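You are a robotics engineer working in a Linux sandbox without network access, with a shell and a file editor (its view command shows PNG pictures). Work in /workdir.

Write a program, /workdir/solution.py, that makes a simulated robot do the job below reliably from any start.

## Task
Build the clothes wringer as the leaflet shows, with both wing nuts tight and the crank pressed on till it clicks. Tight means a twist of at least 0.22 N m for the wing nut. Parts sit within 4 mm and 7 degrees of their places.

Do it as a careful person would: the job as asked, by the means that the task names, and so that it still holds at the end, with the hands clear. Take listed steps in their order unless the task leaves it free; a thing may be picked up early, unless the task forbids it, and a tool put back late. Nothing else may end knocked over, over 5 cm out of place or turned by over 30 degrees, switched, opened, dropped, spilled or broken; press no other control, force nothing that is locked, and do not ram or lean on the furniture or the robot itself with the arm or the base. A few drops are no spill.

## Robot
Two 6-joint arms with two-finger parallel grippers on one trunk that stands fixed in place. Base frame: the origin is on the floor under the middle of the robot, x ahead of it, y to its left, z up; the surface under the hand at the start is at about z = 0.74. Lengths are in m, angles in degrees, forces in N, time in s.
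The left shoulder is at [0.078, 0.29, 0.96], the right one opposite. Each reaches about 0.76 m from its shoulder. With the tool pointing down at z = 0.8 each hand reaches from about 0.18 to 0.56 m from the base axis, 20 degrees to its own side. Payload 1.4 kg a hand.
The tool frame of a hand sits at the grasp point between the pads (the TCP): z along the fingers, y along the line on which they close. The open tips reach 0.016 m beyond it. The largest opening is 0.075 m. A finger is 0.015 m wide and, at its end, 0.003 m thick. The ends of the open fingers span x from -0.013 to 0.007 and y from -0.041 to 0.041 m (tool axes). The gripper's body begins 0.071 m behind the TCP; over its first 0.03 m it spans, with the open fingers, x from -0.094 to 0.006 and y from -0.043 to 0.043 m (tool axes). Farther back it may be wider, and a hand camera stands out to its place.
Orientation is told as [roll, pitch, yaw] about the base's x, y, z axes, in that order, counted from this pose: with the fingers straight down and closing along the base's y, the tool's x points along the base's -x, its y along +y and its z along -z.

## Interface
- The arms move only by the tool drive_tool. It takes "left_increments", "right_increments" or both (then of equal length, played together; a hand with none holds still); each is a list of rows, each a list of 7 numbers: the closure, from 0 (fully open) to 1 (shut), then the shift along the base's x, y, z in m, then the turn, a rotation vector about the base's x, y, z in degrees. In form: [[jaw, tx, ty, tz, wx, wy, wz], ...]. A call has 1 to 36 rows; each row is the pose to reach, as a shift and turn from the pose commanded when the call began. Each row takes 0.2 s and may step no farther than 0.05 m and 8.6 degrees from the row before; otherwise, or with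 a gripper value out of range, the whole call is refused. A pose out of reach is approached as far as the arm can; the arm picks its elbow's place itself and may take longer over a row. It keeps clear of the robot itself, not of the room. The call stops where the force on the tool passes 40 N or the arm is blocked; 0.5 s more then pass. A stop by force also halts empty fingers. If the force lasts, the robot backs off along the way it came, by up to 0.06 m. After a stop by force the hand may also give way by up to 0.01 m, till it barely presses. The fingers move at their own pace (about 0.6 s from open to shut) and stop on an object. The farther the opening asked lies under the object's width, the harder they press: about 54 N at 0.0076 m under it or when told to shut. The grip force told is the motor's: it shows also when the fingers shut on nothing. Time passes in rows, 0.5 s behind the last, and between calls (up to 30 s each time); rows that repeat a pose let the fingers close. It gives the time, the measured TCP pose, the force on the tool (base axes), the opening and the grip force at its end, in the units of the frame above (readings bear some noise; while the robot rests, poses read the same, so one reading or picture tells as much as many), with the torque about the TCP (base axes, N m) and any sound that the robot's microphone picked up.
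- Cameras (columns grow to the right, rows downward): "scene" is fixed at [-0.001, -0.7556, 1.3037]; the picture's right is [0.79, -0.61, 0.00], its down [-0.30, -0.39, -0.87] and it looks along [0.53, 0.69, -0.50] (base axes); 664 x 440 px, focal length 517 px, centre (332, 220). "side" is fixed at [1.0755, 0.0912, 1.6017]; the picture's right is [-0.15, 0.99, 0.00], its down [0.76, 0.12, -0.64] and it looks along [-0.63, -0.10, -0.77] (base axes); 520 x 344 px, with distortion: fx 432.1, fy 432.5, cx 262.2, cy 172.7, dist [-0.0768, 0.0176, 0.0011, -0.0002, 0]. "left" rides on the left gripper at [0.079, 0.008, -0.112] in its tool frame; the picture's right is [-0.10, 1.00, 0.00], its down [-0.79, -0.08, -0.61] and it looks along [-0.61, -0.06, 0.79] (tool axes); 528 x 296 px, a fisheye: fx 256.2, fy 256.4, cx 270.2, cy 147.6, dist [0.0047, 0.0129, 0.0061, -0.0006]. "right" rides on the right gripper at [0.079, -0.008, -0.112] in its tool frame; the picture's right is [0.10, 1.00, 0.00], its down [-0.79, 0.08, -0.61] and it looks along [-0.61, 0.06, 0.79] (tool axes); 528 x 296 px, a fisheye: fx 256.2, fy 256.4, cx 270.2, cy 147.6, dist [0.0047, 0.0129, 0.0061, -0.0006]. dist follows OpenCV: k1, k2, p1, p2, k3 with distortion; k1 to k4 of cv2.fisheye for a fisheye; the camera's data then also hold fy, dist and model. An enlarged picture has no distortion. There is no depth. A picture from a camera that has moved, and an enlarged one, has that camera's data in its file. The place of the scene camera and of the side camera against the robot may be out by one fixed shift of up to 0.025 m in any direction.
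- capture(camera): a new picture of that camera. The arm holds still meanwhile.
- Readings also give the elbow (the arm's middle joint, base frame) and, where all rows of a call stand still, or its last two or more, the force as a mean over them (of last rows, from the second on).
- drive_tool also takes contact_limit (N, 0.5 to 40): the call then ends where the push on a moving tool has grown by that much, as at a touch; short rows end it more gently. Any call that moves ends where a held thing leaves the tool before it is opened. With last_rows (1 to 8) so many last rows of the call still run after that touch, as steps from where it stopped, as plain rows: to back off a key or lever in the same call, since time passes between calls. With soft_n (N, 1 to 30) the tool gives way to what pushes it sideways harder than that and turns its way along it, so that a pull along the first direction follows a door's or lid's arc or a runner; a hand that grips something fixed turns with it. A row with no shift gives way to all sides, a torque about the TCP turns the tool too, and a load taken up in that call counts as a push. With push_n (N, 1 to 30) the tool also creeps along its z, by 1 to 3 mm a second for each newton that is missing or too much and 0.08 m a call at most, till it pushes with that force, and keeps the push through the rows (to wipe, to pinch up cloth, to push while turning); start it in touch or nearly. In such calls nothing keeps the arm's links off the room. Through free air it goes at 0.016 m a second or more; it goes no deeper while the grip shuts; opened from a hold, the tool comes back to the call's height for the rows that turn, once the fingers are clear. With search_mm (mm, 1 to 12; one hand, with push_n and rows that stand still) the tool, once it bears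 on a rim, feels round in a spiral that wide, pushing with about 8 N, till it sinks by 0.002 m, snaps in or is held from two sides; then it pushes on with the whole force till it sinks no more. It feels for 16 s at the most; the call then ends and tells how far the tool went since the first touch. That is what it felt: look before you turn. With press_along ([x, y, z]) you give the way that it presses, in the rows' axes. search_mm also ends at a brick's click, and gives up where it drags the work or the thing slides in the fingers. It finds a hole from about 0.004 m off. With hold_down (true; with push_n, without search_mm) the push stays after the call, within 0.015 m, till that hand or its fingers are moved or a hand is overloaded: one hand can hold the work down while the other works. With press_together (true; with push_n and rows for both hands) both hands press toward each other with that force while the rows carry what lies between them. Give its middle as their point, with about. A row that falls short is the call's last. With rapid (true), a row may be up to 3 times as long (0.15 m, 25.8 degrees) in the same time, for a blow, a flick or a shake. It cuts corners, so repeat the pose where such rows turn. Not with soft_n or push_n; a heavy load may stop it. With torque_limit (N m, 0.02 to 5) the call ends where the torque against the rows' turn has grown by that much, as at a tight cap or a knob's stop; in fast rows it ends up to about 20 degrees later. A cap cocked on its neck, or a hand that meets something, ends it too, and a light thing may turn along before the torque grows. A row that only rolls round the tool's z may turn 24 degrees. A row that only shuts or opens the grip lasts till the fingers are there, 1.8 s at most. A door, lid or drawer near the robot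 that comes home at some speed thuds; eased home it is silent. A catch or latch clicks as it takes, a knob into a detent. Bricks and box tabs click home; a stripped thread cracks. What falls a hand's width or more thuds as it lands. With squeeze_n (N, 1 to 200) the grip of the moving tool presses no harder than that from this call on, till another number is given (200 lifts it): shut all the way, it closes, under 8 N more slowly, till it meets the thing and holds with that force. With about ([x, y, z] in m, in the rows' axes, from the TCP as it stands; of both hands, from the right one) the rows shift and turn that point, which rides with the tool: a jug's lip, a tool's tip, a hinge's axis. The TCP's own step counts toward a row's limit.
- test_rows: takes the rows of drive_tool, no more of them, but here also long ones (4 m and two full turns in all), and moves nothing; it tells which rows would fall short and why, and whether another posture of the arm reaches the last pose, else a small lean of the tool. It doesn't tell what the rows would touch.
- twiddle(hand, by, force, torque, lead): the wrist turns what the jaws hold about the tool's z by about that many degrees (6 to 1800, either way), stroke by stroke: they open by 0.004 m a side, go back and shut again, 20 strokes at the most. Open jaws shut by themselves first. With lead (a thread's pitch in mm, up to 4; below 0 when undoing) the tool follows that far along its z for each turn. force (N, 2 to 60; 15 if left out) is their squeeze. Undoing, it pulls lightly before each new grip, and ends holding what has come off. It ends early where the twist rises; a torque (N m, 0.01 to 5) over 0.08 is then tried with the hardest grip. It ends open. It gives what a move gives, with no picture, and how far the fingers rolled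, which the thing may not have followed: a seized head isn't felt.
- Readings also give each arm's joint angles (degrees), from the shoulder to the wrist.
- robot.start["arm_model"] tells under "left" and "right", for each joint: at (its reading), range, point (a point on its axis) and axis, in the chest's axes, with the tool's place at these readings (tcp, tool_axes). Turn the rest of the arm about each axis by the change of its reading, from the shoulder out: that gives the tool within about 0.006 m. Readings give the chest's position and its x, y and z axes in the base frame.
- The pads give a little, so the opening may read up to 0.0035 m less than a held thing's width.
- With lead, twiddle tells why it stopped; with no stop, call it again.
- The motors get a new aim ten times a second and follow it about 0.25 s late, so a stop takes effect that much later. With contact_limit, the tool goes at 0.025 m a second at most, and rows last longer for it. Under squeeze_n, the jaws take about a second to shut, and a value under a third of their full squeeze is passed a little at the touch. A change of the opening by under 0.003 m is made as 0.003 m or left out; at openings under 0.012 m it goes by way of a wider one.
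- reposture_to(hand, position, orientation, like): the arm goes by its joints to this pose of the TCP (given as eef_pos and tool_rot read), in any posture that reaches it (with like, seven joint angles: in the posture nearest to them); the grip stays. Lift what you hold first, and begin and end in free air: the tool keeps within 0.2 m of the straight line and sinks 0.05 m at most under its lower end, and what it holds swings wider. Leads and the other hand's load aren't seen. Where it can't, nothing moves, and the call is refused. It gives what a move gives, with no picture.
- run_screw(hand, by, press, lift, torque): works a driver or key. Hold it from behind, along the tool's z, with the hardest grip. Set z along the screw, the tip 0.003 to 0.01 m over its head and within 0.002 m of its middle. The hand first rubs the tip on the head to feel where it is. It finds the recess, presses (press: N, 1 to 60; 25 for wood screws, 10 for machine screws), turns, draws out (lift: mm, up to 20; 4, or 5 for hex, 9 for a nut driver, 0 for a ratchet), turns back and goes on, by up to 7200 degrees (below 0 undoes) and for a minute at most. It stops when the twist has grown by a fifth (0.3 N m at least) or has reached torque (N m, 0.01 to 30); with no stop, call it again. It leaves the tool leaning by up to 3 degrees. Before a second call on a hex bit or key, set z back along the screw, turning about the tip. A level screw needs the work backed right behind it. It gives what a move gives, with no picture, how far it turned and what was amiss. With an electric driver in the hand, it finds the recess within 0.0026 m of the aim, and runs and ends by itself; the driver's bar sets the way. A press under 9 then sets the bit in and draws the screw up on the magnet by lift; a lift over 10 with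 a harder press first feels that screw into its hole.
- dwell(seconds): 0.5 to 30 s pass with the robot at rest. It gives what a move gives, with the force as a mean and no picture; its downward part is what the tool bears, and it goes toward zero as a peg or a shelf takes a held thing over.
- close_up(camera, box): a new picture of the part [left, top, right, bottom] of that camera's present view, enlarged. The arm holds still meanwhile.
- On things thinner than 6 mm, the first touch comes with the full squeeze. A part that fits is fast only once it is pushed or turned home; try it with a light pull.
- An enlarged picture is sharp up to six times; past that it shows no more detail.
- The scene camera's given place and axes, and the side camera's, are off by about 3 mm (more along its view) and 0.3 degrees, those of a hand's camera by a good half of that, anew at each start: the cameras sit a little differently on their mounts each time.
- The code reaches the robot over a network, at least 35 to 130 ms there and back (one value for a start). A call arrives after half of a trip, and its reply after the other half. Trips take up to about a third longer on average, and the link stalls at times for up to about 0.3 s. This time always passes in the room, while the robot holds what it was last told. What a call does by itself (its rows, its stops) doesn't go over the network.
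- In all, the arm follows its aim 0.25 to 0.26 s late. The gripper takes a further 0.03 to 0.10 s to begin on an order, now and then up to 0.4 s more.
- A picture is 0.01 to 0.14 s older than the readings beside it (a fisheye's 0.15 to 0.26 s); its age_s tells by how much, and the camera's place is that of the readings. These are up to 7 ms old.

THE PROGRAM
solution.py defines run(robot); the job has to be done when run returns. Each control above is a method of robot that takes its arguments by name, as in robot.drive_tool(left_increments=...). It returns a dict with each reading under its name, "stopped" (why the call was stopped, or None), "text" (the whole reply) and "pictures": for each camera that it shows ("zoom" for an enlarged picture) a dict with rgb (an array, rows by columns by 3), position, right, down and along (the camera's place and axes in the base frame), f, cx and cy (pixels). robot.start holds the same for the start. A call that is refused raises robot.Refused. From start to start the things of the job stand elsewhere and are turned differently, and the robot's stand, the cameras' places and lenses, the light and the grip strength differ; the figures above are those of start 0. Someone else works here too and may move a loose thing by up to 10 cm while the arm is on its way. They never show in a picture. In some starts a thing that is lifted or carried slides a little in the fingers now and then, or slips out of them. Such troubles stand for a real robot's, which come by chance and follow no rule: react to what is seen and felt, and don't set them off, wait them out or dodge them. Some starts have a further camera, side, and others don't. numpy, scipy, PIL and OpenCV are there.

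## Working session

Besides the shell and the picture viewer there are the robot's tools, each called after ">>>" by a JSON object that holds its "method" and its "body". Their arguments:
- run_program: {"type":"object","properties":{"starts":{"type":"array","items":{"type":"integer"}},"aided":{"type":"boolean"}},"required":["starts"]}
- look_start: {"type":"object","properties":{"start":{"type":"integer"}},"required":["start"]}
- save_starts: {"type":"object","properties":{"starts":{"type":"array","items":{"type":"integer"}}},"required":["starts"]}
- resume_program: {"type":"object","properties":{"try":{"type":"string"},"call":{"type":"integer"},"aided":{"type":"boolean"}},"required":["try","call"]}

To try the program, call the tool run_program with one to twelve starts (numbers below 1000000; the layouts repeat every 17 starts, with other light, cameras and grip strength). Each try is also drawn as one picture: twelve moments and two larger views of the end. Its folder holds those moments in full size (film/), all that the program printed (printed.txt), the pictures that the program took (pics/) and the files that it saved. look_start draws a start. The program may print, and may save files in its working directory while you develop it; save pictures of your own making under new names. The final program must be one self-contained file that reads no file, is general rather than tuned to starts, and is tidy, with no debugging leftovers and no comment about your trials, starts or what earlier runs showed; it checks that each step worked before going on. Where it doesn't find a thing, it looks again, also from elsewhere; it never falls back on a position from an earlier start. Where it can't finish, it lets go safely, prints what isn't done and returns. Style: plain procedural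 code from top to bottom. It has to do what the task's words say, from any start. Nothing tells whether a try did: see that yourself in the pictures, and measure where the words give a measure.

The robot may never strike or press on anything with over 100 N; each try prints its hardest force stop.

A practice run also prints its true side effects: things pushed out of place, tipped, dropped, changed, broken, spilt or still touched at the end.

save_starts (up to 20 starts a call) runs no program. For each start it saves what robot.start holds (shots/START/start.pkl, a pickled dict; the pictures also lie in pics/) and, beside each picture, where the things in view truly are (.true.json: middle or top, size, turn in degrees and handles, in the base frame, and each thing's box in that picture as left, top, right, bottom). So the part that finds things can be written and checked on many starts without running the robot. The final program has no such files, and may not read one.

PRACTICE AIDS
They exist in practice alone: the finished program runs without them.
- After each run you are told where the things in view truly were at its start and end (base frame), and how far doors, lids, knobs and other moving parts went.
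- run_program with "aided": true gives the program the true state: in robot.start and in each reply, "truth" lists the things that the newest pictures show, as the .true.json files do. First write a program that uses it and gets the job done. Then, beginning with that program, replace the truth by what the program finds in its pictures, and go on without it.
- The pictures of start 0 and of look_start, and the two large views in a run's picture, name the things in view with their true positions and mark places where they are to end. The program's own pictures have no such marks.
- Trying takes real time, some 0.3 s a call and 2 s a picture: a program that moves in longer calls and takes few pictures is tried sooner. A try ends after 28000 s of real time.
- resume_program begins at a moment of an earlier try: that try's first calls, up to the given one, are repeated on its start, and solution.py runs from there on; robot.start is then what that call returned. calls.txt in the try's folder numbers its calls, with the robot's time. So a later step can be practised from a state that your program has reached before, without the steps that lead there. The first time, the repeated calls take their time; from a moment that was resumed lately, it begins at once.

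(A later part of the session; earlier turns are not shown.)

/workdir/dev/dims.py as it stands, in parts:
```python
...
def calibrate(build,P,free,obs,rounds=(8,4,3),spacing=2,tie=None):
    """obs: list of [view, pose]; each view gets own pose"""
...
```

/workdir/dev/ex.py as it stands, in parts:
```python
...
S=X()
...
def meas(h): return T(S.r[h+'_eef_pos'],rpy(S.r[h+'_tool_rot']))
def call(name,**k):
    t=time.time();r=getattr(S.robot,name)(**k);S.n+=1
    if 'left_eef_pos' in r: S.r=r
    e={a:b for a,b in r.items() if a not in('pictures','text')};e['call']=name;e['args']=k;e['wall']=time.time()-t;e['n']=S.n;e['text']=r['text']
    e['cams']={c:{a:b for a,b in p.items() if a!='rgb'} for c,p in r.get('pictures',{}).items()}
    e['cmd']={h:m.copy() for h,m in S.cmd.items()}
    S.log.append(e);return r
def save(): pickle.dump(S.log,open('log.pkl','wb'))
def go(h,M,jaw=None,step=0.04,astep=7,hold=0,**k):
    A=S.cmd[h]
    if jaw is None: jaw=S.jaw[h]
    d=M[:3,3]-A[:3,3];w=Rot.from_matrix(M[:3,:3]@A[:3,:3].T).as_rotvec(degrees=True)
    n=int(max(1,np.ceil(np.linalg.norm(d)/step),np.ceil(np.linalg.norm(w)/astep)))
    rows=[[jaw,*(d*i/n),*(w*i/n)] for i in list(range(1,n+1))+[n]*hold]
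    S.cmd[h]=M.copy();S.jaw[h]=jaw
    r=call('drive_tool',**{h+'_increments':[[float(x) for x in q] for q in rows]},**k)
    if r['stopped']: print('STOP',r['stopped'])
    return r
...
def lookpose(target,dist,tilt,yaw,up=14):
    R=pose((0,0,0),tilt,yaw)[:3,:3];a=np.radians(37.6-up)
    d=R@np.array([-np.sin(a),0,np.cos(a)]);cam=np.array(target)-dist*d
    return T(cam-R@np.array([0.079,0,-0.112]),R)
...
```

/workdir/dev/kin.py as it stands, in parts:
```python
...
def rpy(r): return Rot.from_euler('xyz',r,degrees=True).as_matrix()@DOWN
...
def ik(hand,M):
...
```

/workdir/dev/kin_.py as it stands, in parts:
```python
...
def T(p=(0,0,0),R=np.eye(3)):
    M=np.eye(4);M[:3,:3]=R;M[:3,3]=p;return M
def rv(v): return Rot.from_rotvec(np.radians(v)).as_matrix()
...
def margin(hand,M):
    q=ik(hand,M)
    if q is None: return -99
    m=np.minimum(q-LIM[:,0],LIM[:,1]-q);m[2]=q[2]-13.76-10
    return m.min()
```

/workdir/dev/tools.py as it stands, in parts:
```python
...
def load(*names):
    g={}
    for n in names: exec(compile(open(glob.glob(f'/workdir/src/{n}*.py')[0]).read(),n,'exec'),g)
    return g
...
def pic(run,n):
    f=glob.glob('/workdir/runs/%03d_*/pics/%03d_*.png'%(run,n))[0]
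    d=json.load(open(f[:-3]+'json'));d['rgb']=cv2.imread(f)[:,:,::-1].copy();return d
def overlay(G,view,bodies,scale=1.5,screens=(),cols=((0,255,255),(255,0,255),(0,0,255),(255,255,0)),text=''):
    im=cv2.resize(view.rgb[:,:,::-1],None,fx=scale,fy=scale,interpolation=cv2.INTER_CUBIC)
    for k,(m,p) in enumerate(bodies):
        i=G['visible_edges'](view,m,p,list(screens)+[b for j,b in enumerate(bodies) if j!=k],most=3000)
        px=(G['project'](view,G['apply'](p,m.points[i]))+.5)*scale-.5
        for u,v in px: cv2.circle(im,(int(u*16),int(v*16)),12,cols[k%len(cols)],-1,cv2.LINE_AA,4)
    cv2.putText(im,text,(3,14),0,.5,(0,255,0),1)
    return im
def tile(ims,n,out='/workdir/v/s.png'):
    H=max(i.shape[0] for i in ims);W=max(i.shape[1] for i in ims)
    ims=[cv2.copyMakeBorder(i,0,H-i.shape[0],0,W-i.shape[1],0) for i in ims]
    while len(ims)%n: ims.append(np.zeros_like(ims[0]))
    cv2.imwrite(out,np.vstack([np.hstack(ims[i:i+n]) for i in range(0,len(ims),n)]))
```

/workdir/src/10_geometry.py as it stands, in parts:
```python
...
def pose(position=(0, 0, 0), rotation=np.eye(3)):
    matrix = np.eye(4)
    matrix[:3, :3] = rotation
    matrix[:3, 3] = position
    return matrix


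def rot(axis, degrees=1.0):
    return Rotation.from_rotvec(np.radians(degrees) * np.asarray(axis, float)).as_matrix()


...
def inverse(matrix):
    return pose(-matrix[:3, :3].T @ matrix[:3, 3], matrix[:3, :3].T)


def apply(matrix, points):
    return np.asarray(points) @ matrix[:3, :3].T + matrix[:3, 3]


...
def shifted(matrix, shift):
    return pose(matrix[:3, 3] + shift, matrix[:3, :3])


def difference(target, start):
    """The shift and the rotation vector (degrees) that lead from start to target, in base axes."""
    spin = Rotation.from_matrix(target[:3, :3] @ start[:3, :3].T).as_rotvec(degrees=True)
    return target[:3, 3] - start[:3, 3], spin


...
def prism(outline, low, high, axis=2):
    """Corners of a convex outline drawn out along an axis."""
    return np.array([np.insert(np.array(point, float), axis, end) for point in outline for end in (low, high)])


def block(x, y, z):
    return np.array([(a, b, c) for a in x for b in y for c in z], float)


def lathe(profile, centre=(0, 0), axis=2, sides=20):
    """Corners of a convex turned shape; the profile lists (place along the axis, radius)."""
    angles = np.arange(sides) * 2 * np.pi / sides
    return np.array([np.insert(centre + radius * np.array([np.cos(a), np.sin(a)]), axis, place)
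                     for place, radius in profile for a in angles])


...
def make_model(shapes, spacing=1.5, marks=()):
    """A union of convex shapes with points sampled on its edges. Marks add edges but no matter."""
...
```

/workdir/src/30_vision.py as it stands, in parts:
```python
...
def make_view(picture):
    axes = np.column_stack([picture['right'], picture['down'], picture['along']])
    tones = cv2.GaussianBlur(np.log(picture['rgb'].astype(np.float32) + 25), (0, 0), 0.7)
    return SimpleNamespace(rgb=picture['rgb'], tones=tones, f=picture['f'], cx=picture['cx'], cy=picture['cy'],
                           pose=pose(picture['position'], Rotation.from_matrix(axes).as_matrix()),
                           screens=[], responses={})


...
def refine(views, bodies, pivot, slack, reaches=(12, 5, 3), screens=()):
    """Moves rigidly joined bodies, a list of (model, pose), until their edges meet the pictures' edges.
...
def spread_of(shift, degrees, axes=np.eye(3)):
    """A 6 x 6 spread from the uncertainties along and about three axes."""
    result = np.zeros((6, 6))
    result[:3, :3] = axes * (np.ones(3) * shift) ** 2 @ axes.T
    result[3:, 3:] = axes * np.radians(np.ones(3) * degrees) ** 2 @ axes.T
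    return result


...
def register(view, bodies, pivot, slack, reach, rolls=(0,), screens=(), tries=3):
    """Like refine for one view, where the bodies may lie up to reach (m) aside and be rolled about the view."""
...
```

View /workdir/v/s.png

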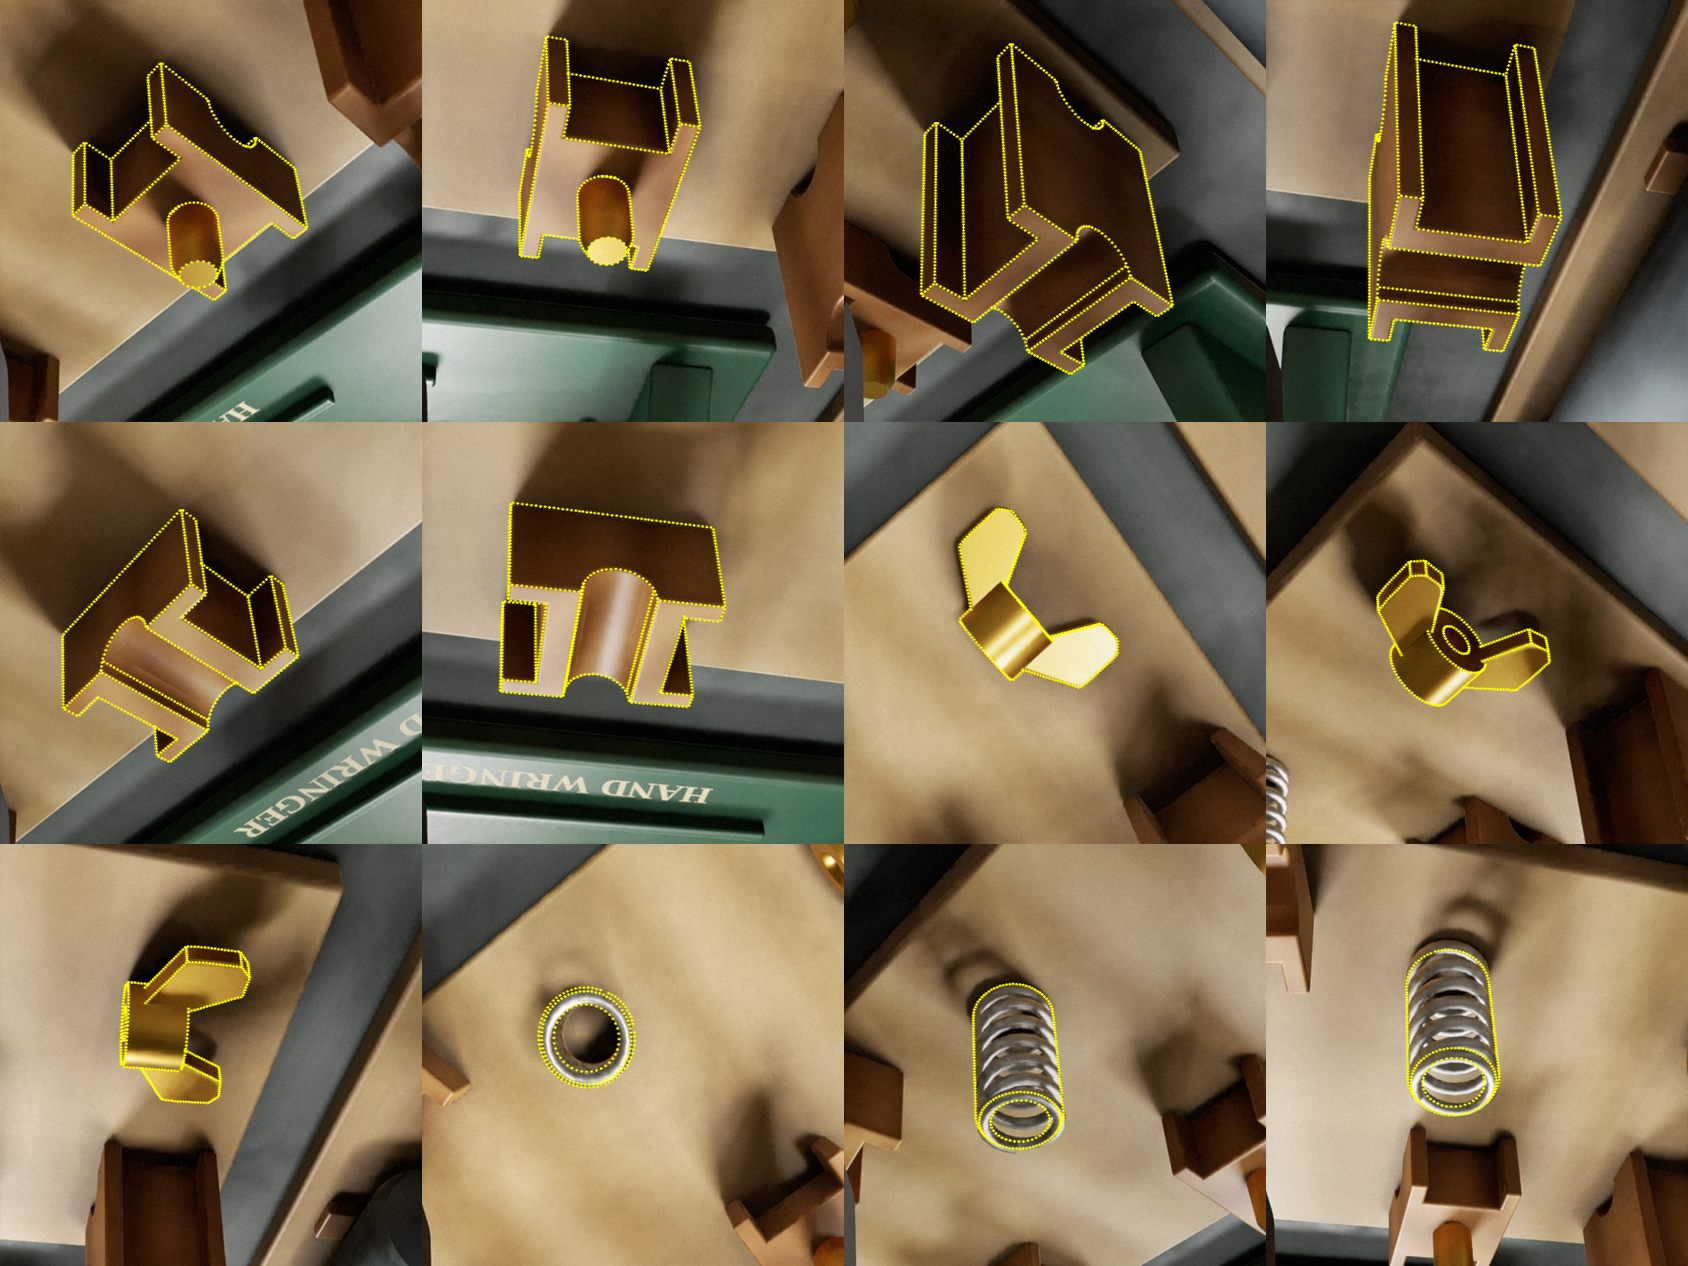

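```bash
cd /workdir/dev
cat > cal_big.py <<'EOF'
from dims import *
def at(x,y,z,yaw): return pose((x,y,z),rot(Z,yaw))
SH={7:(0,.025,0),8:(0,.025,0),9:(0,.025,0),10:(0,.025,0),13:(-.01,.003,.012),14:(-.01,.003,.012)}
def init(m,run,ns,p,reach=.015,piv=None):
    obs=[]
    for n in ns:
        q=shifted(p,SH[n]) if run==2 else p
        v=make_view(pic(run,n));f=register(v,[(m,q)],apply(q,m.centre if piv is None else piv),spread_of(.004,1.5),reach,rolls=(-2,0,2));print(n,round(f.score,2),end='; ')
        obs.append([v,f.motion@q])
    return obs
ims=[]
def show(m,obs,s=.7): ims.extend([overlay(G,v,[(m,p)],s) for v,p in obs])
def roller(P,sp,grey=True):
    p=SimpleNamespace(**P);S=[lathe([(-p.L,p.R-p.c),(p.c-p.L,p.R),(p.L-p.c,p.R),(p.L,p.R-p.c)],axis=1,sides=28)]
    S.append(lathe([(-p.s if grey else -142,p.r),(142,p.r)],axis=1))
    if grey: S.append(lathe([(-170,p.r3),(-170+p.c2,p.r2),(-p.s,p.r2)],axis=1))
    return make_model(S,sp)
P=dict(L=110,R=22,c=2,s=152,r=6,r2=4.5,r3=3.2,c2=3);m=roller(P,1.5);g=at(.507,.226,.77,-90)
obs=init(m,2,(14,8),g)+init(m,4,(34,39),g,piv=(0,-.14,0))+init(m,3,(12,),g,.03)
for k in range(3): m=calibrate(roller,P,[k for k in P if k!='R'],obs,spacing=1,rounds=(14,6,3))
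show(m,obs[:1]+obs[2:4])
def plank(P,sp,w,h,xs):
    p=SimpleNamespace(**P);return make_model([block((-w,w),(-140,140),(0,h))],sp,[lathe([(h-.1,p.r),(h,p.r)],(x*p.hx,y*p.hy)) for x in xs for y in(1,-1)])
P=dict(r=4,hx=20.7,hy=126);b=lambda P,sp:plank(P,sp,28,12,(1,-1));m=b(P,1);obs=init(m,2,(9,13),at(.537,-.35,.756,89));m=calibrate(b,P,list(P),obs,spacing=.7);show(m,obs[:1])
P=dict(r=4,hx=0,hy=126);b=lambda P,sp:plank(P,sp,23,10,(1,));m=b(P,1);obs=init(m,2,(9,13),at(.495,-.418,.756,90))+init(m,2,(14,),at(.495,.385,.756,90));m=calibrate(b,P,list(P),obs,spacing=.7);show(m,obs[2:])
def crank(P,sp):
    p=SimpleNamespace(**P)
    plate=np.vstack([lathe([(-p.t,p.pr),(0,p.pr)],(0,0),1),lathe([(-p.t,p.pr2),(0,p.pr2)],(0,-p.a),1)])
    return make_model([plate,lathe([(0,p.hr),(p.hl,p.hr)],axis=1),lathe([(-p.t,p.g0),(-p.t-p.l1,p.g1),(-p.t-p.l2,p.g1),(-p.t-p.l3,p.g2)],(0,-p.a),1)],sp,[lathe([(p.hl-.1,p.br),(p.hl,p.br)],axis=1)])
P=dict(t=6,pr=10,pr2=10,a=55,hr=10,hl=16,g0=7,l1=9,g1=12,l2=46,l3=55,g2=7,br=5);m=crank(P,1)
R=np.column_stack([np.cross(X,Y),X,Y])
obs=[]
for run,n in((2,9),(2,13),(4,56)):
    v=make_view(pic(run,n));q=pose(np.array((.41,-.195,.76))+(SH[n] if run==2 else 0),R);f=register(v,[(m,q)],apply(q,m.centre),spread_of(.004,2),.03,rolls=(-4,0,4));obs.append([v,f.motion@q]);print(n,round(f.score,2),(f.motion@q)[:3,3].round(3),end='; ')
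for k in range(3): m=calibrate(crank,P,list(P),obs,spacing=.8,rounds=(14,6,3))
show(m,obs)
tile(ims,4)
EOF
python3 cal_big.py
```

```text
14 0.69; 8 0.49; 34 0.49; 39 0.57; 12 0.8; L=109.90(0.22) c=2.55(0.05) s=152.79(0.13) r=6.20(0.04) r2=4.69(0.05) r3=3.53(0.10) c2=2.37(0.43)
L=109.85(0.22) c=2.56(0.05) s=152.75(0.12) r=6.18(0.04) r2=4.68(0.05) r3=3.52(0.10) c2=2.43(0.42)
L=109.77(0.22) c=2.54(0.05) s=152.76(0.12) r=6.16(0.04) r2=4.67(0.05) r3=3.52(0.10) c2=2.42(0.42)
9 0.86; 13 0.79; r=3.15(0.35) hx=20.57(0.48) hy=125.29(0.53)
9 0.87; 13 0.82; 14 0.74; r=3.33(0.39) hx=0.06(0.52) hy=124.78(0.58)
9 0.62 [ 0.403 -0.17   0.75 ]; 13 0.62 [ 0.396 -0.193  0.776]; 56 0.69 [ 0.401 -0.2    0.754]; t=5.61(0.13) pr=10.64(0.34) pr2=10.55(0.28) a=55.68(0.69) hr=10.29(0.19) hl=18.99(0.35) g0=6.24(0.35) l1=11.61(0.66) g1=11.10(0.15) l2=46.55(1.16) l3=55.42(0.99) g2=9.21(0.63) br=5.78(0.96)
t=5.55(0.13) pr=10.96(0.34) pr2=10.48(0.28) a=55.87(0.73) hr=10.87(0.19) hl=18.68(0.35) g0=6.23(0.36) l1=11.80(0.67) g1=11.03(0.16) l2=46.14(1.34) l3=55.45(0.98) g2=9.58(0.56) br=5.68(0.95)
t=5.55(0.13) pr=11.26(0.35) pr2=10.48(0.28) a=55.83(0.73) hr=10.85(0.19) hl=18.63(0.35) g0=6.24(0.36) l1=11.83(0.67) g1=11.02(0.16) l2=45.72(1.37) l3=55.37(0.97) g2=9.75(0.51) br=5.59(0.96)
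```

View /workdir/v/s.png

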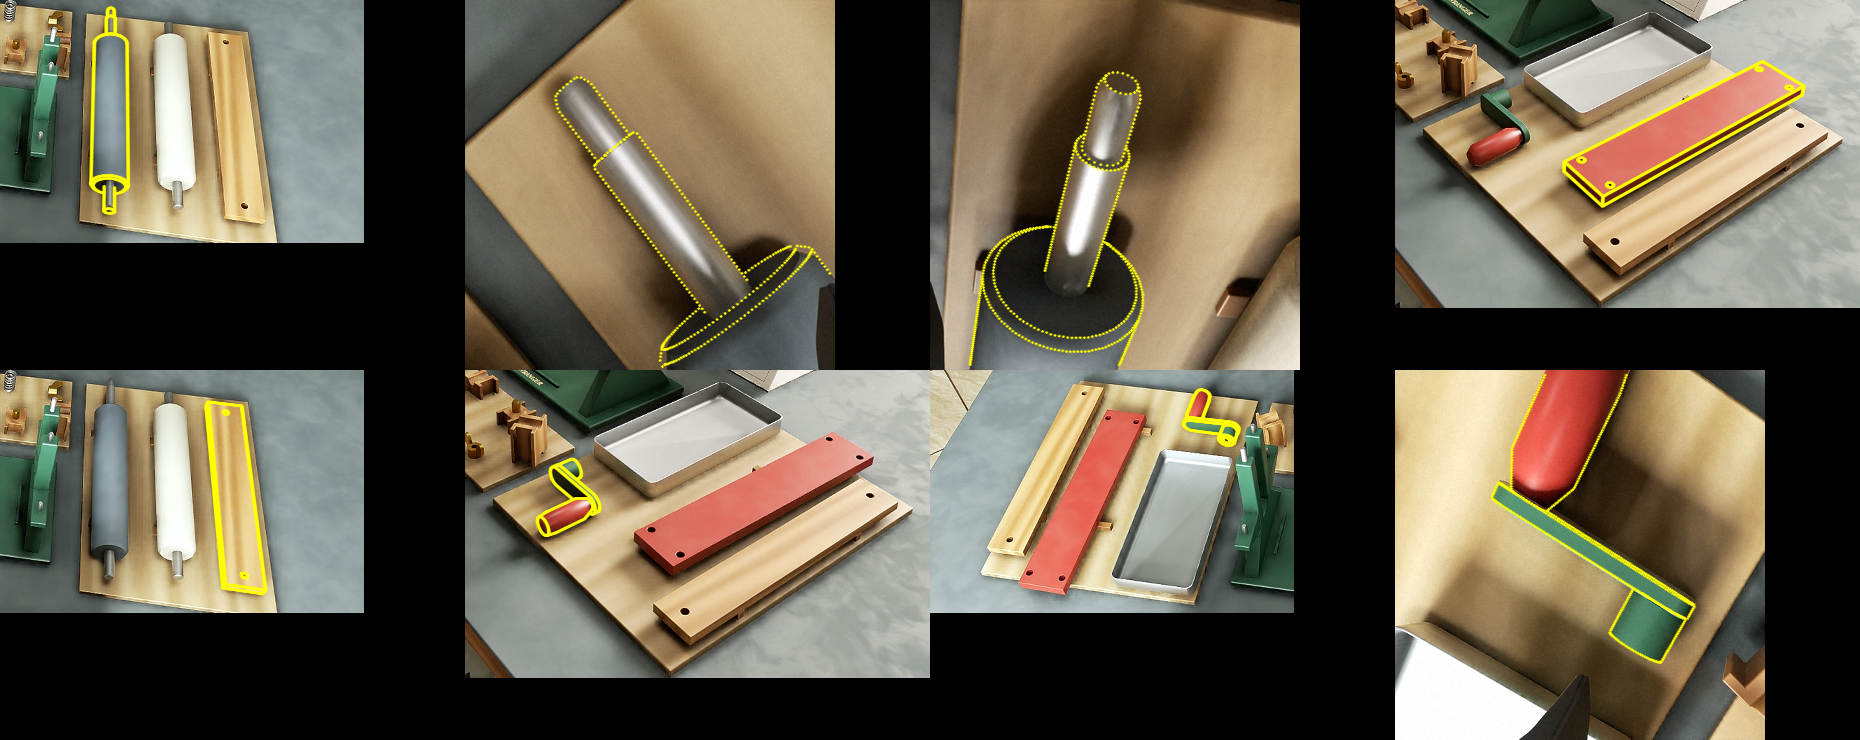

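```bash
cd /workdir
python3 - <<'EOF'
s=open('/workdir/dev/ex.py').read()
s=s.replace("if r['stopped']: print('STOP',r['stopped'])","if r['stopped']: print('STOP',r['stopped']);S.cmd[h]=meas(h)")
s=s.replace("if a!='rgb'} for c,p in r.get","if True} for c,p in r.get")
open('/workdir/dev/ex.py','w').write(s)
EOF
cat > dev/e3.py <<'EOF'
def run(robot):
    init(robot);rng=np.random.default_rng(1)
    F=np.array(robot.start['truth'][0]['centre'])-[0,0,.103]
    for h,s in(('left',1),('right',-1)): go(h,pose([0.28,0.3*s,1.05],10))
    for h,s in(('left',1),('right',-1)):
        for j in(0,.35,.64,.85,1,0):
            go(h,S.cmd[h],jaw=j,hold=3);call('close_up',camera=h,box=[130,60,400,290]);S.log[-1]['tag']='finger'
    for yaw,tilt in((10,0),(100,0)):
        go('right',pose([0.36,-0.17,1.0],tilt,yaw-10),hold=1)
        for d,t,y in((.30,60,-80),(.3,50,-100)):
            M=lookpose([.38,-.17,1.05],d,t,y,20)
            if margin('left',M)>0: go('left',M,hold=1);zoom('left',[.38,-.17,1.05],.13);S.log[-1]['tag']='other'
    go('left',pose([0.28,0.3,1.05],10));go('right',pose([0.28,-0.3,1.05],10))
    for h,s in(('left',1),('right',-1)):
        n=0
        while n<22:
            M=pose(F+[rng.uniform(-.25,-.02),s*rng.uniform(-.05,.3),rng.uniform(.25,.32)],rng.uniform(0,70),-s*rng.uniform(-30,70),rng.uniform(-80,80)*(n%2))
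            if margin(h,M)<5 or min(margin(h,T((M[:3,3]*a+S.cmd[h][:3,3]*(1-a)),rv(Rot.from_matrix(M[:3,:3]@S.cmd[h][:3,:3].T).as_rotvec(degrees=True)*a)@S.cmd[h][:3,:3])) for a in(.25,.5,.75))<0: continue
            cam=M[:3,:3]@[.079,0,-.112]+M[:3,3];v=M[:3,:3].T@(F+[0,0,.08]-cam);a=np.degrees(np.arctan2(-v[0],v[2]));b=np.degrees(np.arcsin(v[1]/np.linalg.norm(v)))
            if not(5<a<32 and abs(b)<25) or cam[2]<.97: continue
            go(h,M,hold=2);zoom(h,F+[0,0,.08],.15);S.log[-1]['tag']='frame';n+=1
        go(h,pose(F+[-.12,s*.125,.25],45),hold=2)
        for ax in range(3):
            for d in [1]*8+[-1]*12+[1]*4:
                M=S.cmd[h].copy();M[ax,3]+=d*.001;go(h,M);S.log[-1]['tag']='step'
            if h=='right': break
        go(h,pose([0.28,0.3*s,1.05],10))
    save()
EOF
cat dev/kin_.py dev/ex.py dev/e3.py > solution.py
```

```text
(no output)
```

>>> {"method": "run_program", "body": {"starts": [0,6], "aided": true}}

```text
start 0: the program ran to its end; ended at 250 s after 222 calls; force stops 0; side effects: none; picture: runs/005_start0/film.png
truly, at the start (base frame, m): wringer frame middle [0.555, 0.01, 0.843], turned -90.0 degrees; drip pan middle [0.555, -0.227, 0.759], turned 0.0 degrees; bottom bearing middle [0.428, 0.01, 0.758], turned 2.0 degrees; tall bearing middle [0.423, 0.156, 0.77], turned -90.0 degrees; pinned bearing middle [0.423, 0.098, 0.764], turned -90.0 degrees; coil spring middle [0.357, 0.084, 0.763], turned -55.0 degrees; feed board middle [0.495, 0.385, 0.761], turned 0.0 degrees; bottom bearing middle [0.334, 0.04, 0.758], turned -77.0 degrees; tall bearing middle [0.401, -0.138, 0.77], turned -56.0 degrees; pinned bearing middle [0.423, -0.078, 0.764], turned -90.0 degrees; coil spring middle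 [0.321, -0.039, 0.755], turned 87.0 degrees; feed board middle [0.495, -0.418, 0.761], turned 0.0 degrees; grey roller middle [0.493, 0.226, 0.77], turned -90.0 degrees; cream roller middle [0.495, 0.306, 0.77], turned -90.0 degrees; red bridge middle [0.537, -0.35, 0.762], turned -1.0 degrees; wing nut middle [0.36, 0.151, 0.756], turned -177.0 degrees
truly, at the end (base frame, m): wringer frame middle [0.555, 0.01, 0.843], turned -90.0 degrees; drip pan middle [0.555, -0.227, 0.759], turned 0.0 degrees; bottom bearing middle [0.428, 0.01, 0.758], turned 2.0 degrees; tall bearing middle [0.423, 0.156, 0.77], turned -90.0 degrees; pinned bearing middle [0.423, 0.098, 0.764], turned -90.0 degrees; coil spring middle [0.357, 0.084, 0.763], turned -55.0 degrees; feed board middle [0.495, 0.385, 0.761], turned 0.0 degrees; bottom bearing middle [0.334, 0.04, 0.758], turned -77.0 degrees; tall bearing middle [0.401, -0.138, 0.77], turned -56.0 degrees; pinned bearing middle [0.423, -0.078, 0.764], turned -90.0 degrees; coil spring middle [0.321, -0.039, 0.755], turned 87.0 degrees; feed board middle [0.495, -0.418, 0.761], turned 0.0 degrees; grey roller middle [0.493, 0.226, 0.77], turned -90.0 degrees; cream roller middle [0.495, 0.306, 0.77], turned -90.0 degrees; red bridge middle [0.537, -0.35, 0.762], turned -1.0 degrees; wing nut middle [0.36, 0.151, 0.756], turned -177.0 degrees

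start 6: the program ran to its end; ended at 249 s after 222 calls; force stops 0; side effects: none; picture: runs/005_start6/film.png
truly, at the start (base frame, m): wringer frame middle [0.505, -0.09, 0.843], turned -90.0 degrees; drip pan middle [0.505, -0.327, 0.759], turned 0.0 degrees; bottom bearing middle [0.359, -0.071, 0.758], turned -71.0 degrees; tall bearing middle [0.373, 0.056, 0.77], turned -90.0 degrees; pinned bearing middle [0.348, -0.005, 0.764], turned 3.0 degrees; coil spring middle [0.261, -0.085, 0.755], turned -125.0 degrees; feed board middle [0.445, 0.285, 0.761], turned 0.0 degrees; bottom bearing middle [0.313, -0.152, 0.758], turned 106.0 degrees; tall bearing middle [0.373, -0.236, 0.77], turned -90.0 degrees; pinned bearing middle [0.373, -0.178, 0.764], turned -90.0 degrees; coil spring middle [0.417, -0.041, 0.755], turned 35.0 degrees; feed board middle [0.445, -0.518, 0.761], turned 0.0 degrees; grey roller middle [0.443, 0.126, 0.77], turned -90.0 degrees; cream roller middle [0.445, 0.206, 0.77], turned -90.0 degrees; red bridge middle [0.445, -0.435, 0.762], turned 0.0 degrees; wing nut middle [0.28, 0.05, 0.756], turned -123.0 degrees
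truly, at the end (base frame, m): wringer frame middle [0.505, -0.09, 0.843], turned -90.0 degrees; drip pan middle [0.505, -0.327, 0.759], turned 0.0 degrees; bottom bearing middle [0.359, -0.071, 0.758], turned -71.0 degrees; tall bearing middle [0.373, 0.056, 0.77], turned -90.0 degrees; pinned bearing middle [0.348, -0.005, 0.764], turned 3.0 degrees; coil spring middle [0.261, -0.085, 0.755], turned -125.0 degrees; feed board middle [0.445, 0.285, 0.761], turned 0.0 degrees; bottom bearing middle [0.313, -0.152, 0.758], turned 106.0 degrees; tall bearing middle [0.373, -0.236, 0.77], turned -90.0 degrees; pinned bearing middle [0.373, -0.178, 0.764], turned -90.0 degrees; coil spring middle [0.417, -0.041, 0.755], turned 35.0 degrees; feed board middle [0.445, -0.518, 0.761], turned 0.0 degrees; grey roller middle [0.443, 0.126, 0.77], turned -90.0 degrees; cream roller middle [0.445, 0.206, 0.77], turned -90.0 degrees; red bridge middle [0.445, -0.435, 0.762], turned 0.0 degrees; wing nut middle [0.28, 0.05, 0.756], turned -123.0 degrees
```

```bash
cd /workdir; ls -d runs/*; for d in $(ls -d runs/* | tail -2); do cat $d/out.txt; ls -l --time-style=full-iso $d/log.pkl $d/solution.py; done
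```

```text
runs/002_start0
runs/003_start0
runs/004_start0
runs/005_start0
runs/005_start6
-rw-r--r-- 1 agent agent 49490861 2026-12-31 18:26:51.015518349 +0000 runs/005_start0/log.pkl
-rw-r--r-- 1 agent agent     6189 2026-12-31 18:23:50.844168788 +0000 runs/005_start0/solution.py
-rw-r--r-- 1 agent agent 49492027 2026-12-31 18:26:46.291518203 +0000 runs/005_start6/log.pkl
-rw-r--r-- 1 agent agent     6189 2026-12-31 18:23:51.015015885 +0000 runs/005_start6/solution.py
```

```bash
cd /workdir; df -h /workdir | tail -1; cat > src/20_models.py <<'EOF'


# ---------------------------------------------------------------- the parts, drawn in mm

def frame_model():
    """Origin under the middle of the base, x away from the robot, the rollers along y."""
    shapes = [block((-75, 75), (-150, 150), (0, 10))]
    for side in (1, -1):
        cheek = (side * 117.15, side * 134.85)
        shapes.append(prism([(-66, 10), (66, 10), (28.2, 67), (-28.2, 67)], *cheek, axis=1))
        shapes.append(block((side * 52.8, side * 56.2), (-60.5, 60.5), (10, 13.8)))
        shapes.append(block((-29.5, 29.5), (side * 102.8, side * 106.2), (10, 13.8)))
        for way in (1, -1):
            shapes.append(block((way * 14.4, way * 27.1), cheek, (67, 184)))
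            shapes.append(prism([(way * 27.1, 65), (way * 27.1, 96), (way * 75.4, 96), (way * 75.4, 89)], *cheek, axis=1))
            shapes.append(lathe([(96, 2.7), (108, 2.7), (111, 1.6)], (way * 56.5, side * 126), sides=14))
            stud = [(184, 2.9), (205, 2.9), (205.8, 2.3)] if side != way else [(184, 2.95), (193, 2.95), (196, 1.8)]
            shapes.append(lathe(stud, (way * 20.7, side * 126), sides=14))
    return make_model(shapes)


def bearing_model(height, groove_above, groove_below, extra=()):
    """Origin under the middle, the shaft's grooves along y."""
    arc = np.linspace(0, np.pi, 9)
    xs, cuts = np.r_[-12.1, -6.8 * np.cos(arc), 12.1], np.r_[0, 6.8 * np.sin(arc), 0]
    shapes = [prism([(xs[k], z) for k in (n, n + 1) for z in (groove_below * cuts[k], height - groove_above * cuts[k])],
                    -13.5, 13.5, axis=1) for n in range(len(xs) - 1)]
    shapes += [block((a * 12.1, a * 18.9), (b * 9.8, b * 13.5), (0, height)) for a in (1, -1) for b in (1, -1)]
    return make_model(shapes + list(extra), 1.0)


def roller_model(with_crank_end):
    """Origin in the middle, the axis along y, the crank's end at -y."""
    shapes = [lathe([(-110, 19.5), (-107.5, 22), (107.5, 22), (110, 19.5)], axis=1, sides=28),
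              lathe([(-152.7 if with_crank_end else -142, 6.1), (142, 6.1)], axis=1)]
    if with_crank_end:
        shapes.append(lathe([(-170, 3.5), (-167.6, 4.65), (-152.7, 4.65)], axis=1))
    return make_model(shapes)


def plank_model(width, thickness, holes):
    """Origin under the middle, the length along y."""
    marks = [lathe([(thickness - 0.1, 3.7), (thickness, 3.7)], (x, y), sides=16) for x in holes for y in (126, -126)]
    return make_model([block((-width / 2, width / 2), (-140, 140), (0, thickness))], marks=marks)


def pan_model():
    """Origin under the middle, the length along y."""
    ring = np.array([(a * 42 + 8 * np.cos(t), b * 92 + 8 * np.sin(t))
                     for quarter, (a, b) in enumerate(((1, 1), (-1, 1), (-1, -1), (1, -1)))
                     for t in (quarter + np.linspace(0, 1, 5)) * np.pi / 2])
    inner = ring * (49.2 / 50, 99.2 / 100)
    walls = [prism([ring[k - 1], ring[k], inner[k], inner[k - 1]], 1, 22) for k in range(len(ring))]
    return make_model(walls + [prism(ring, 0, 1)], 2.5)


def spring_model():
    """Origin under the middle, the axis along z."""
    coil = lathe([(0, 7.7), (1, 8.3), (30, 8.3), (31, 7.7)], sides=24)
    return make_model([coil], 1.0, [lathe([(end, 5.8), (end + 0.1, 5.8)]) for end in (-0.1, 31)])


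def nut_model():
    """Origin under the hub, the axis along z, the wings along x."""
    wing = [(6.4, 2.3), (17.5, 9.2), (17.8, 12), (17.7, 19), (15.5, 20.9), (11.2, 20.5), (5.9, 9.8)]
    shapes = [prism([(way * x, z) for x, z in wing], -2, 2, axis=1) for way in (1, -1)]
    return make_model(shapes + [lathe([(0, 7.8), (11, 7.8)], sides=24)], 0.7, [lathe([(-0.05, 3.3), (11.05, 3.3)], sides=16)])


def crank_model():
    """Origin at the bottom of the socket, which opens toward +y; the arm hangs along -z."""
    plate = np.vstack([lathe([(-5.6, 10.5), (0, 10.5)], (0, z), axis=1) for z in (0, -55.5)])
    hub = lathe([(0, 10.5), (18.6, 10.5)], axis=1)
    handle = lathe([(-5.6, 6.3), (-17.3, 11.1), (-51.6, 11.1), (-61, 9.3)], (0, -55.5), axis=1)
    return make_model([plate, hub, handle], 1.0, [lathe([(18.5, 5.2), (18.6, 5.2)], axis=1)])


FRAME = frame_model()
MODELS = {
    'drip pan': pan_model(),
    'bottom bearing': bearing_model(20, 1, 0),
    'tall bearing': bearing_model(45, 1, 1),
    'pinned bearing': bearing_model(18, 0, 1, [lathe([(18, 5), (28.8, 5), (32, 3.6)])]),
    'grey roller': roller_model(True),
    'cream roller': roller_model(False),
    'spring': spring_model(),
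    'bridge': plank_model(56, 12, (20.7, -20.7)),
    'feed board': plank_model(46, 10, (0,)),
    'wing nut': nut_model(),
    'crank': crank_model(),
}
EOF
cat > dev/arm_err.py <<'EOF'
from tools import *
G=load('10','20','30');globals().update(G)
from kin import ik,rpy
np.set_printoptions(suppress=True,linewidth=200,precision=2)
out={}
for st,Fp in((0,(.555,.01,.74)),(6,(.505,-.09,.74))):
    L=pickle.load(open(f'/workdir/runs/005_start{st}/log.pkl','rb'));F=pose(Fp);D={'left':[],'right':[]}
    for e in L:
        if e['call']=='drive_tool': last=e
        if e.get('tag')=='frame':
            h=e['args']['camera'];v=make_view(e['cams']['zoom']);f=register(v,[(FRAME,F)],F[:3,3]+(0,0,.08),spread_of(.01,3),.04,rolls=(-4,-2,0,2,4))
            f2=refine([v],[(FRAME,f.motion@F)],F[:3,3]+(0,0,.08),spread_of(.01,3),(4,3))
            true=inverse(f2.motion@f.motion)@v.pose;M=pose(last[h+'_eef_pos'],rpy(last[h+'_tool_rot']))
            D[h].append(dict(q=np.delete(last[h+'_joint angles'],2),read=v.pose,true=true,tool=M,cmd=last['cmd'][h],score=f2.score,spread=f2.spread,F=last[h+'_wrist_force']))
    out[st]=D
    if st==0:
        for d in D['left']:
            s,r=difference(d['true']@inverse(d['read'])@d['tool'],d['tool']);print(d['q'],round(d['score'],2),'tcp err',s*1e3,'rot(tool axes)',d['tool'][:3,:3].T@r,'dq',ik('left',d['true']@inverse(d['read'])@d['tool'])-ik('left',d['tool']),'cmd-q',ik('left',d['cmd'])-d['q'])
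        S=[e for e in L if e.get('tag')=='step'][:72]
        for ax in range(3): print([round((e['left_eef_pos'][ax]-S[24*ax]['cmd']['left'][ax,3])*1e3+1,1) for e in S[24*ax:24*ax+24]])
pickle.dump(out,open('armerr.pkl','wb'))
EOF
cd dev; python3 arm_err.py
```

```text
/dev/vda        252G  1.7G   80G   2% /
[41.  18.7 67.2 75.5 97.1 21.3] 0.71 tcp err [ 2.55 -0.75  0.48] rot(tool axes) [-3.06 -0.27  1.32] dq [ 1.28  1.83 -2.66  1.88  3.35  0.05] cmd-q [ 0.22  0.18  0.53 -0.32  0.35  0.2 ]
[ 35.7   3.4 108.7  14.5  92.9  68.8] 0.67 tcp err [ 0.83  1.73 -5.54] rot(tool axes) [-1.6  -1.6   1.81] dq [ 0.79  0.49 -0.28  0.72  2.71 -1.27] cmd-q [ 0.04 -0.71  0.54 -0.72  0.71  0.56]
[34.5 18.8 70.9 55.  97.3 11.8] 0.74 tcp err [ 2.27 -0.32  0.42] rot(tool axes) [-2.78  0.21  1.48] dq [ 1.12  1.57 -2.42  1.76  3.33 -0.43] cmd-q [ 0.49  0.84 -0.91  0.51  0.75 -0.43]
[ 19.8 -30.  130.   30.6  78.1 -20.6] 0.73 tcp err [-1.72 -0.82  1.39] rot(tool axes) [-2.12  1.6   1.08] dq [ 2.82  0.11 -0.83  1.18  4.68  0.66] cmd-q [ 0.27 -0.72  0.82 -0.45  0.1  -0.23]
[14.4 35.9 41.1 78.6 85.4 -9.7] 0.75 tcp err [ 1.35 -2.28  1.42] rot(tool axes) [-2.25  1.09  1.37] dq [ 1.31  2.52 -4.86  2.96  2.94 -0.21] cmd-q [-0.03  0.8  -0.57  0.56  0.56  0.54]
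[36.5 36.5 48.6 65.1 89.6 -7.2] 0.74 tcp err [ 2.2  -3.11 -0.76] rot(tool axes) [-2.67  1.37  1.32] dq [ 1.3   3.05 -5.18  3.18  3.45 -0.16] cmd-q [ 0.16  1.13 -0.46 -0.33  0.48  0.29]
[ 46.7  17.8  77.3  69.3 105.1  43.2] 0.56 tcp err [ 1.44  1.49 -3.28] rot(tool axes) [-2.51 -1.88  1.82] dq [ 1.24  0.59  0.14 -0.02  3.45 -0.47] cmd-q [ 0.48 -0.94  0.68  0.15  0.49  0.51]
[ 32.3  20.   82.2  50.1 111.  -22.7] 0.6 tcp err [-0.41 -3.04  3.6 ] rot(tool axes) [-2.28  1.33  1.78] dq [ 1.52  1.13 -1.66  1.47  3.32 -0.17] cmd-q [ 0.16  0.31  0.33 -0.02  0.71 -0.18]
[  5.6 -14.2 124.1  18.1  76.7 -10.7] 0.74 tcp err [-0.5   0.34  2.75] rot(tool axes) [-2.23  1.11  0.95] dq [ 1.61 -0.01 -1.16  1.65  3.65 -0.07] cmd-q [-0.43 -0.57  0.32 -0.28 -0.66  0.22]
[ 21.8   0.2 105.8  48.   66.1 -73.5] 0.73 tcp err [-2.01 -0.08 -0.11] rot(tool axes) [-0.2   2.83  0.8 ] dq [ 1.74 -0.26 -0.06  0.36  3.53  0.63] cmd-q [-0.01  0.31 -0.59  0.46  0.1  -0.67]
[43.1  8.5 86.  58.3 87.  -5.6] 0.73 tcp err [ 0.67 -2.28 -0.8 ] rot(tool axes) [-3.12  1.19  1.23] dq [ 1.91  1.28 -1.53  1.11  4.08  0.47] cmd-q [ 0.01  0.32 -0.75  0.61  0.24  0.2 ]
[ 12.2  29.4  55.7  78.   78.8 -74. ] 0.71 tcp err [-0.57 -2.54  3.83] rot(tool axes) [0.05 2.76 1.17] dq [ 1.5   1.16 -2.7   2.12  3.06  0.15] cmd-q [-0.57  1.26 -1.99  1.24 -0.66 -0.73]
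[-14.  -36.3 131.4  37.3  61.  -24.4] 0.72 tcp err [-5.19  1.83  1.86] rot(tool axes) [-1.92  1.26  0.4 ] dq [ 1.24 -1.22 -0.5   1.69  3.19  0.36] cmd-q [ 0.25 -0.41  0.26 -0.26  0.04  0.85]
[ 49.8 -11.1 123.4  31.3 126.8 -18.3] 0.64 tcp err [-1.72 -1.04  4.29] rot(tool axes) [-2.75  1.15  1.75] dq [ 1.98  1.28 -1.05  1.37  4.12  0.52] cmd-q [ 0.52  0.45 -0.9   0.8   0.88 -0.22]
[ 53.4   2.  101.5  45.3 112.8  31.9] 0.72 tcp err [ 0.9   2.   -2.93] rot(tool axes) [-2.88 -1.59  1.99] dq [ 1.51  0.57  0.48 -0.28  4.06 -0.49] cmd-q [ 0.42  0.93 -1.08  0.36 -0.37  0.53]
[ 52.6   2.  105.3  46.9 123.3  11.2] 0.69 tcp err [ 0.52 -2.13  3.27] rot(tool axes) [-2.8  -0.12  2.09] dq [ 1.6   1.63 -1.67  1.57  3.45 -0.02] cmd-q [-0.03 -0.74  0.42 -0.26  0.61 -0.54]
[  7.   -1.2 118.   15.7  56.9 -25.8] 0.74 tcp err [-0.15 -1.05  0.74] rot(tool axes) [-1.84  1.87  0.56] dq [ 1.51 -0.23 -0.87  1.51  3.58  0.1 ] cmd-q [-0.08  0.16 -0.8  -0.3  -0.64 -0.42]
[ 26.3  -7.1 104.4  48.1  97.6  23.5] 0.73 tcp err [-1.6   1.12  2.22] rot(tool axes) [-3.   -0.54  1.13] dq [ 1.85  0.47 -1.17  1.69  4.    0.55] cmd-q [ 0.15  0.45 -0.6   0.62  0.37  0.17]
[25.4  8.7 79.3 75.  98.  25.3] 0.74 tcp err [-1.21 -0.42  2.35] rot(tool axes) [-2.79 -0.74  1.35] dq [ 1.78  0.69 -1.35  1.49  3.35  0.47] cmd-q [-0.29  0.53 -0.46  0.12  0.31  0.26]
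[ 44.7   3.1  96.1  48.1 105.   28.7] 0.71 tcp err [ 1.77  1.12 -0.48] rot(tool axes) [-2.81 -0.67  1.77] dq [ 1.23  1.14 -1.2   1.16  3.44 -0.46] cmd-q [ 0.23 -0.06 -0.45 -0.23  0.7   0.16]
[ 34.5 -15.1 117.2  35.9 100.4  11.1] 0.7 tcp err [-1.69 -0.84  1.34] rot(tool axes) [-2.87  0.11  1.47] dq [ 2.41  0.72 -1.01  1.38  4.4   0.53] cmd-q [-0.05 -0.56  0.57 -0.68 -0.39 -0.42]
[ 37.5 -15.5 117.6  37.6 109.7  49.8] 0.58 tcp err [-6.16  4.31  2.89] rot(tool axes) [-1.58 -2.01  2.37] dq [ 2.11 -1.1   0.17  1.46  3.91 -0.67] cmd-q [ 0.16 -0.03 -0.36  0.39  0.43  0.41]
[np.float64(-5.9), np.float64(-4.3), np.float64(-3.9), np.float64(-2.3), np.float64(-0.8), np.float64(-0.0), np.float64(1.8), np.float64(3.6), np.float64(4.0), np.float64(4.1), np.float64(3.6), np.float64(3.6), np.float64(3.3), np.float64(3.1), np.float64(2.6), np.float64(2.2), np.float64(1.2), np.float64(-0.5), np.float64(-0.7), np.float64(-2.4), np.float64(-2.4), np.float64(-2.1), np.float64(-1.4), np.float64(-1.9)]
[np.float64(1.5), np.float64(1.8), np.float64(2.6), np.float64(3.2), np.float64(3.2), np.float64(4.4), np.float64(5.6), np.float64(6.3), np.float64(6.3), np.float64(5.8), np.float64(5.8), np.float64(5.8), np.float64(4.6), np.float64(4.3), np.float64(3.8), np.float64(2.1), np.float64(0.5), np.float64(-0.8), np.float64(-0.8), np.float64(-2.5), np.float64(-2.5), np.float64(-2.7), np.float64(-1.5), np.float64(-1.2)]
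[np.float64(-1.1), np.float64(-1.1), np.float64(-1.2), np.float64(-0.4), np.float64(0.9), np.float64(0.8), np.float64(2.4), np.float64(2.8), np.float64(3.6), np.float64(3.7), np.float64(3.6), np.float64(3.5), np.float64(3.1), np.float64(1.6), np.float64(1.5), np.float64(1.8), np.float64(2.0), np.float64(1.0), np.float64(-0.9), np.float64(-1.6), np.float64(-1.6), np.float64(-1.7), np.float64(-1.7), np.float64(-1.7)]
```

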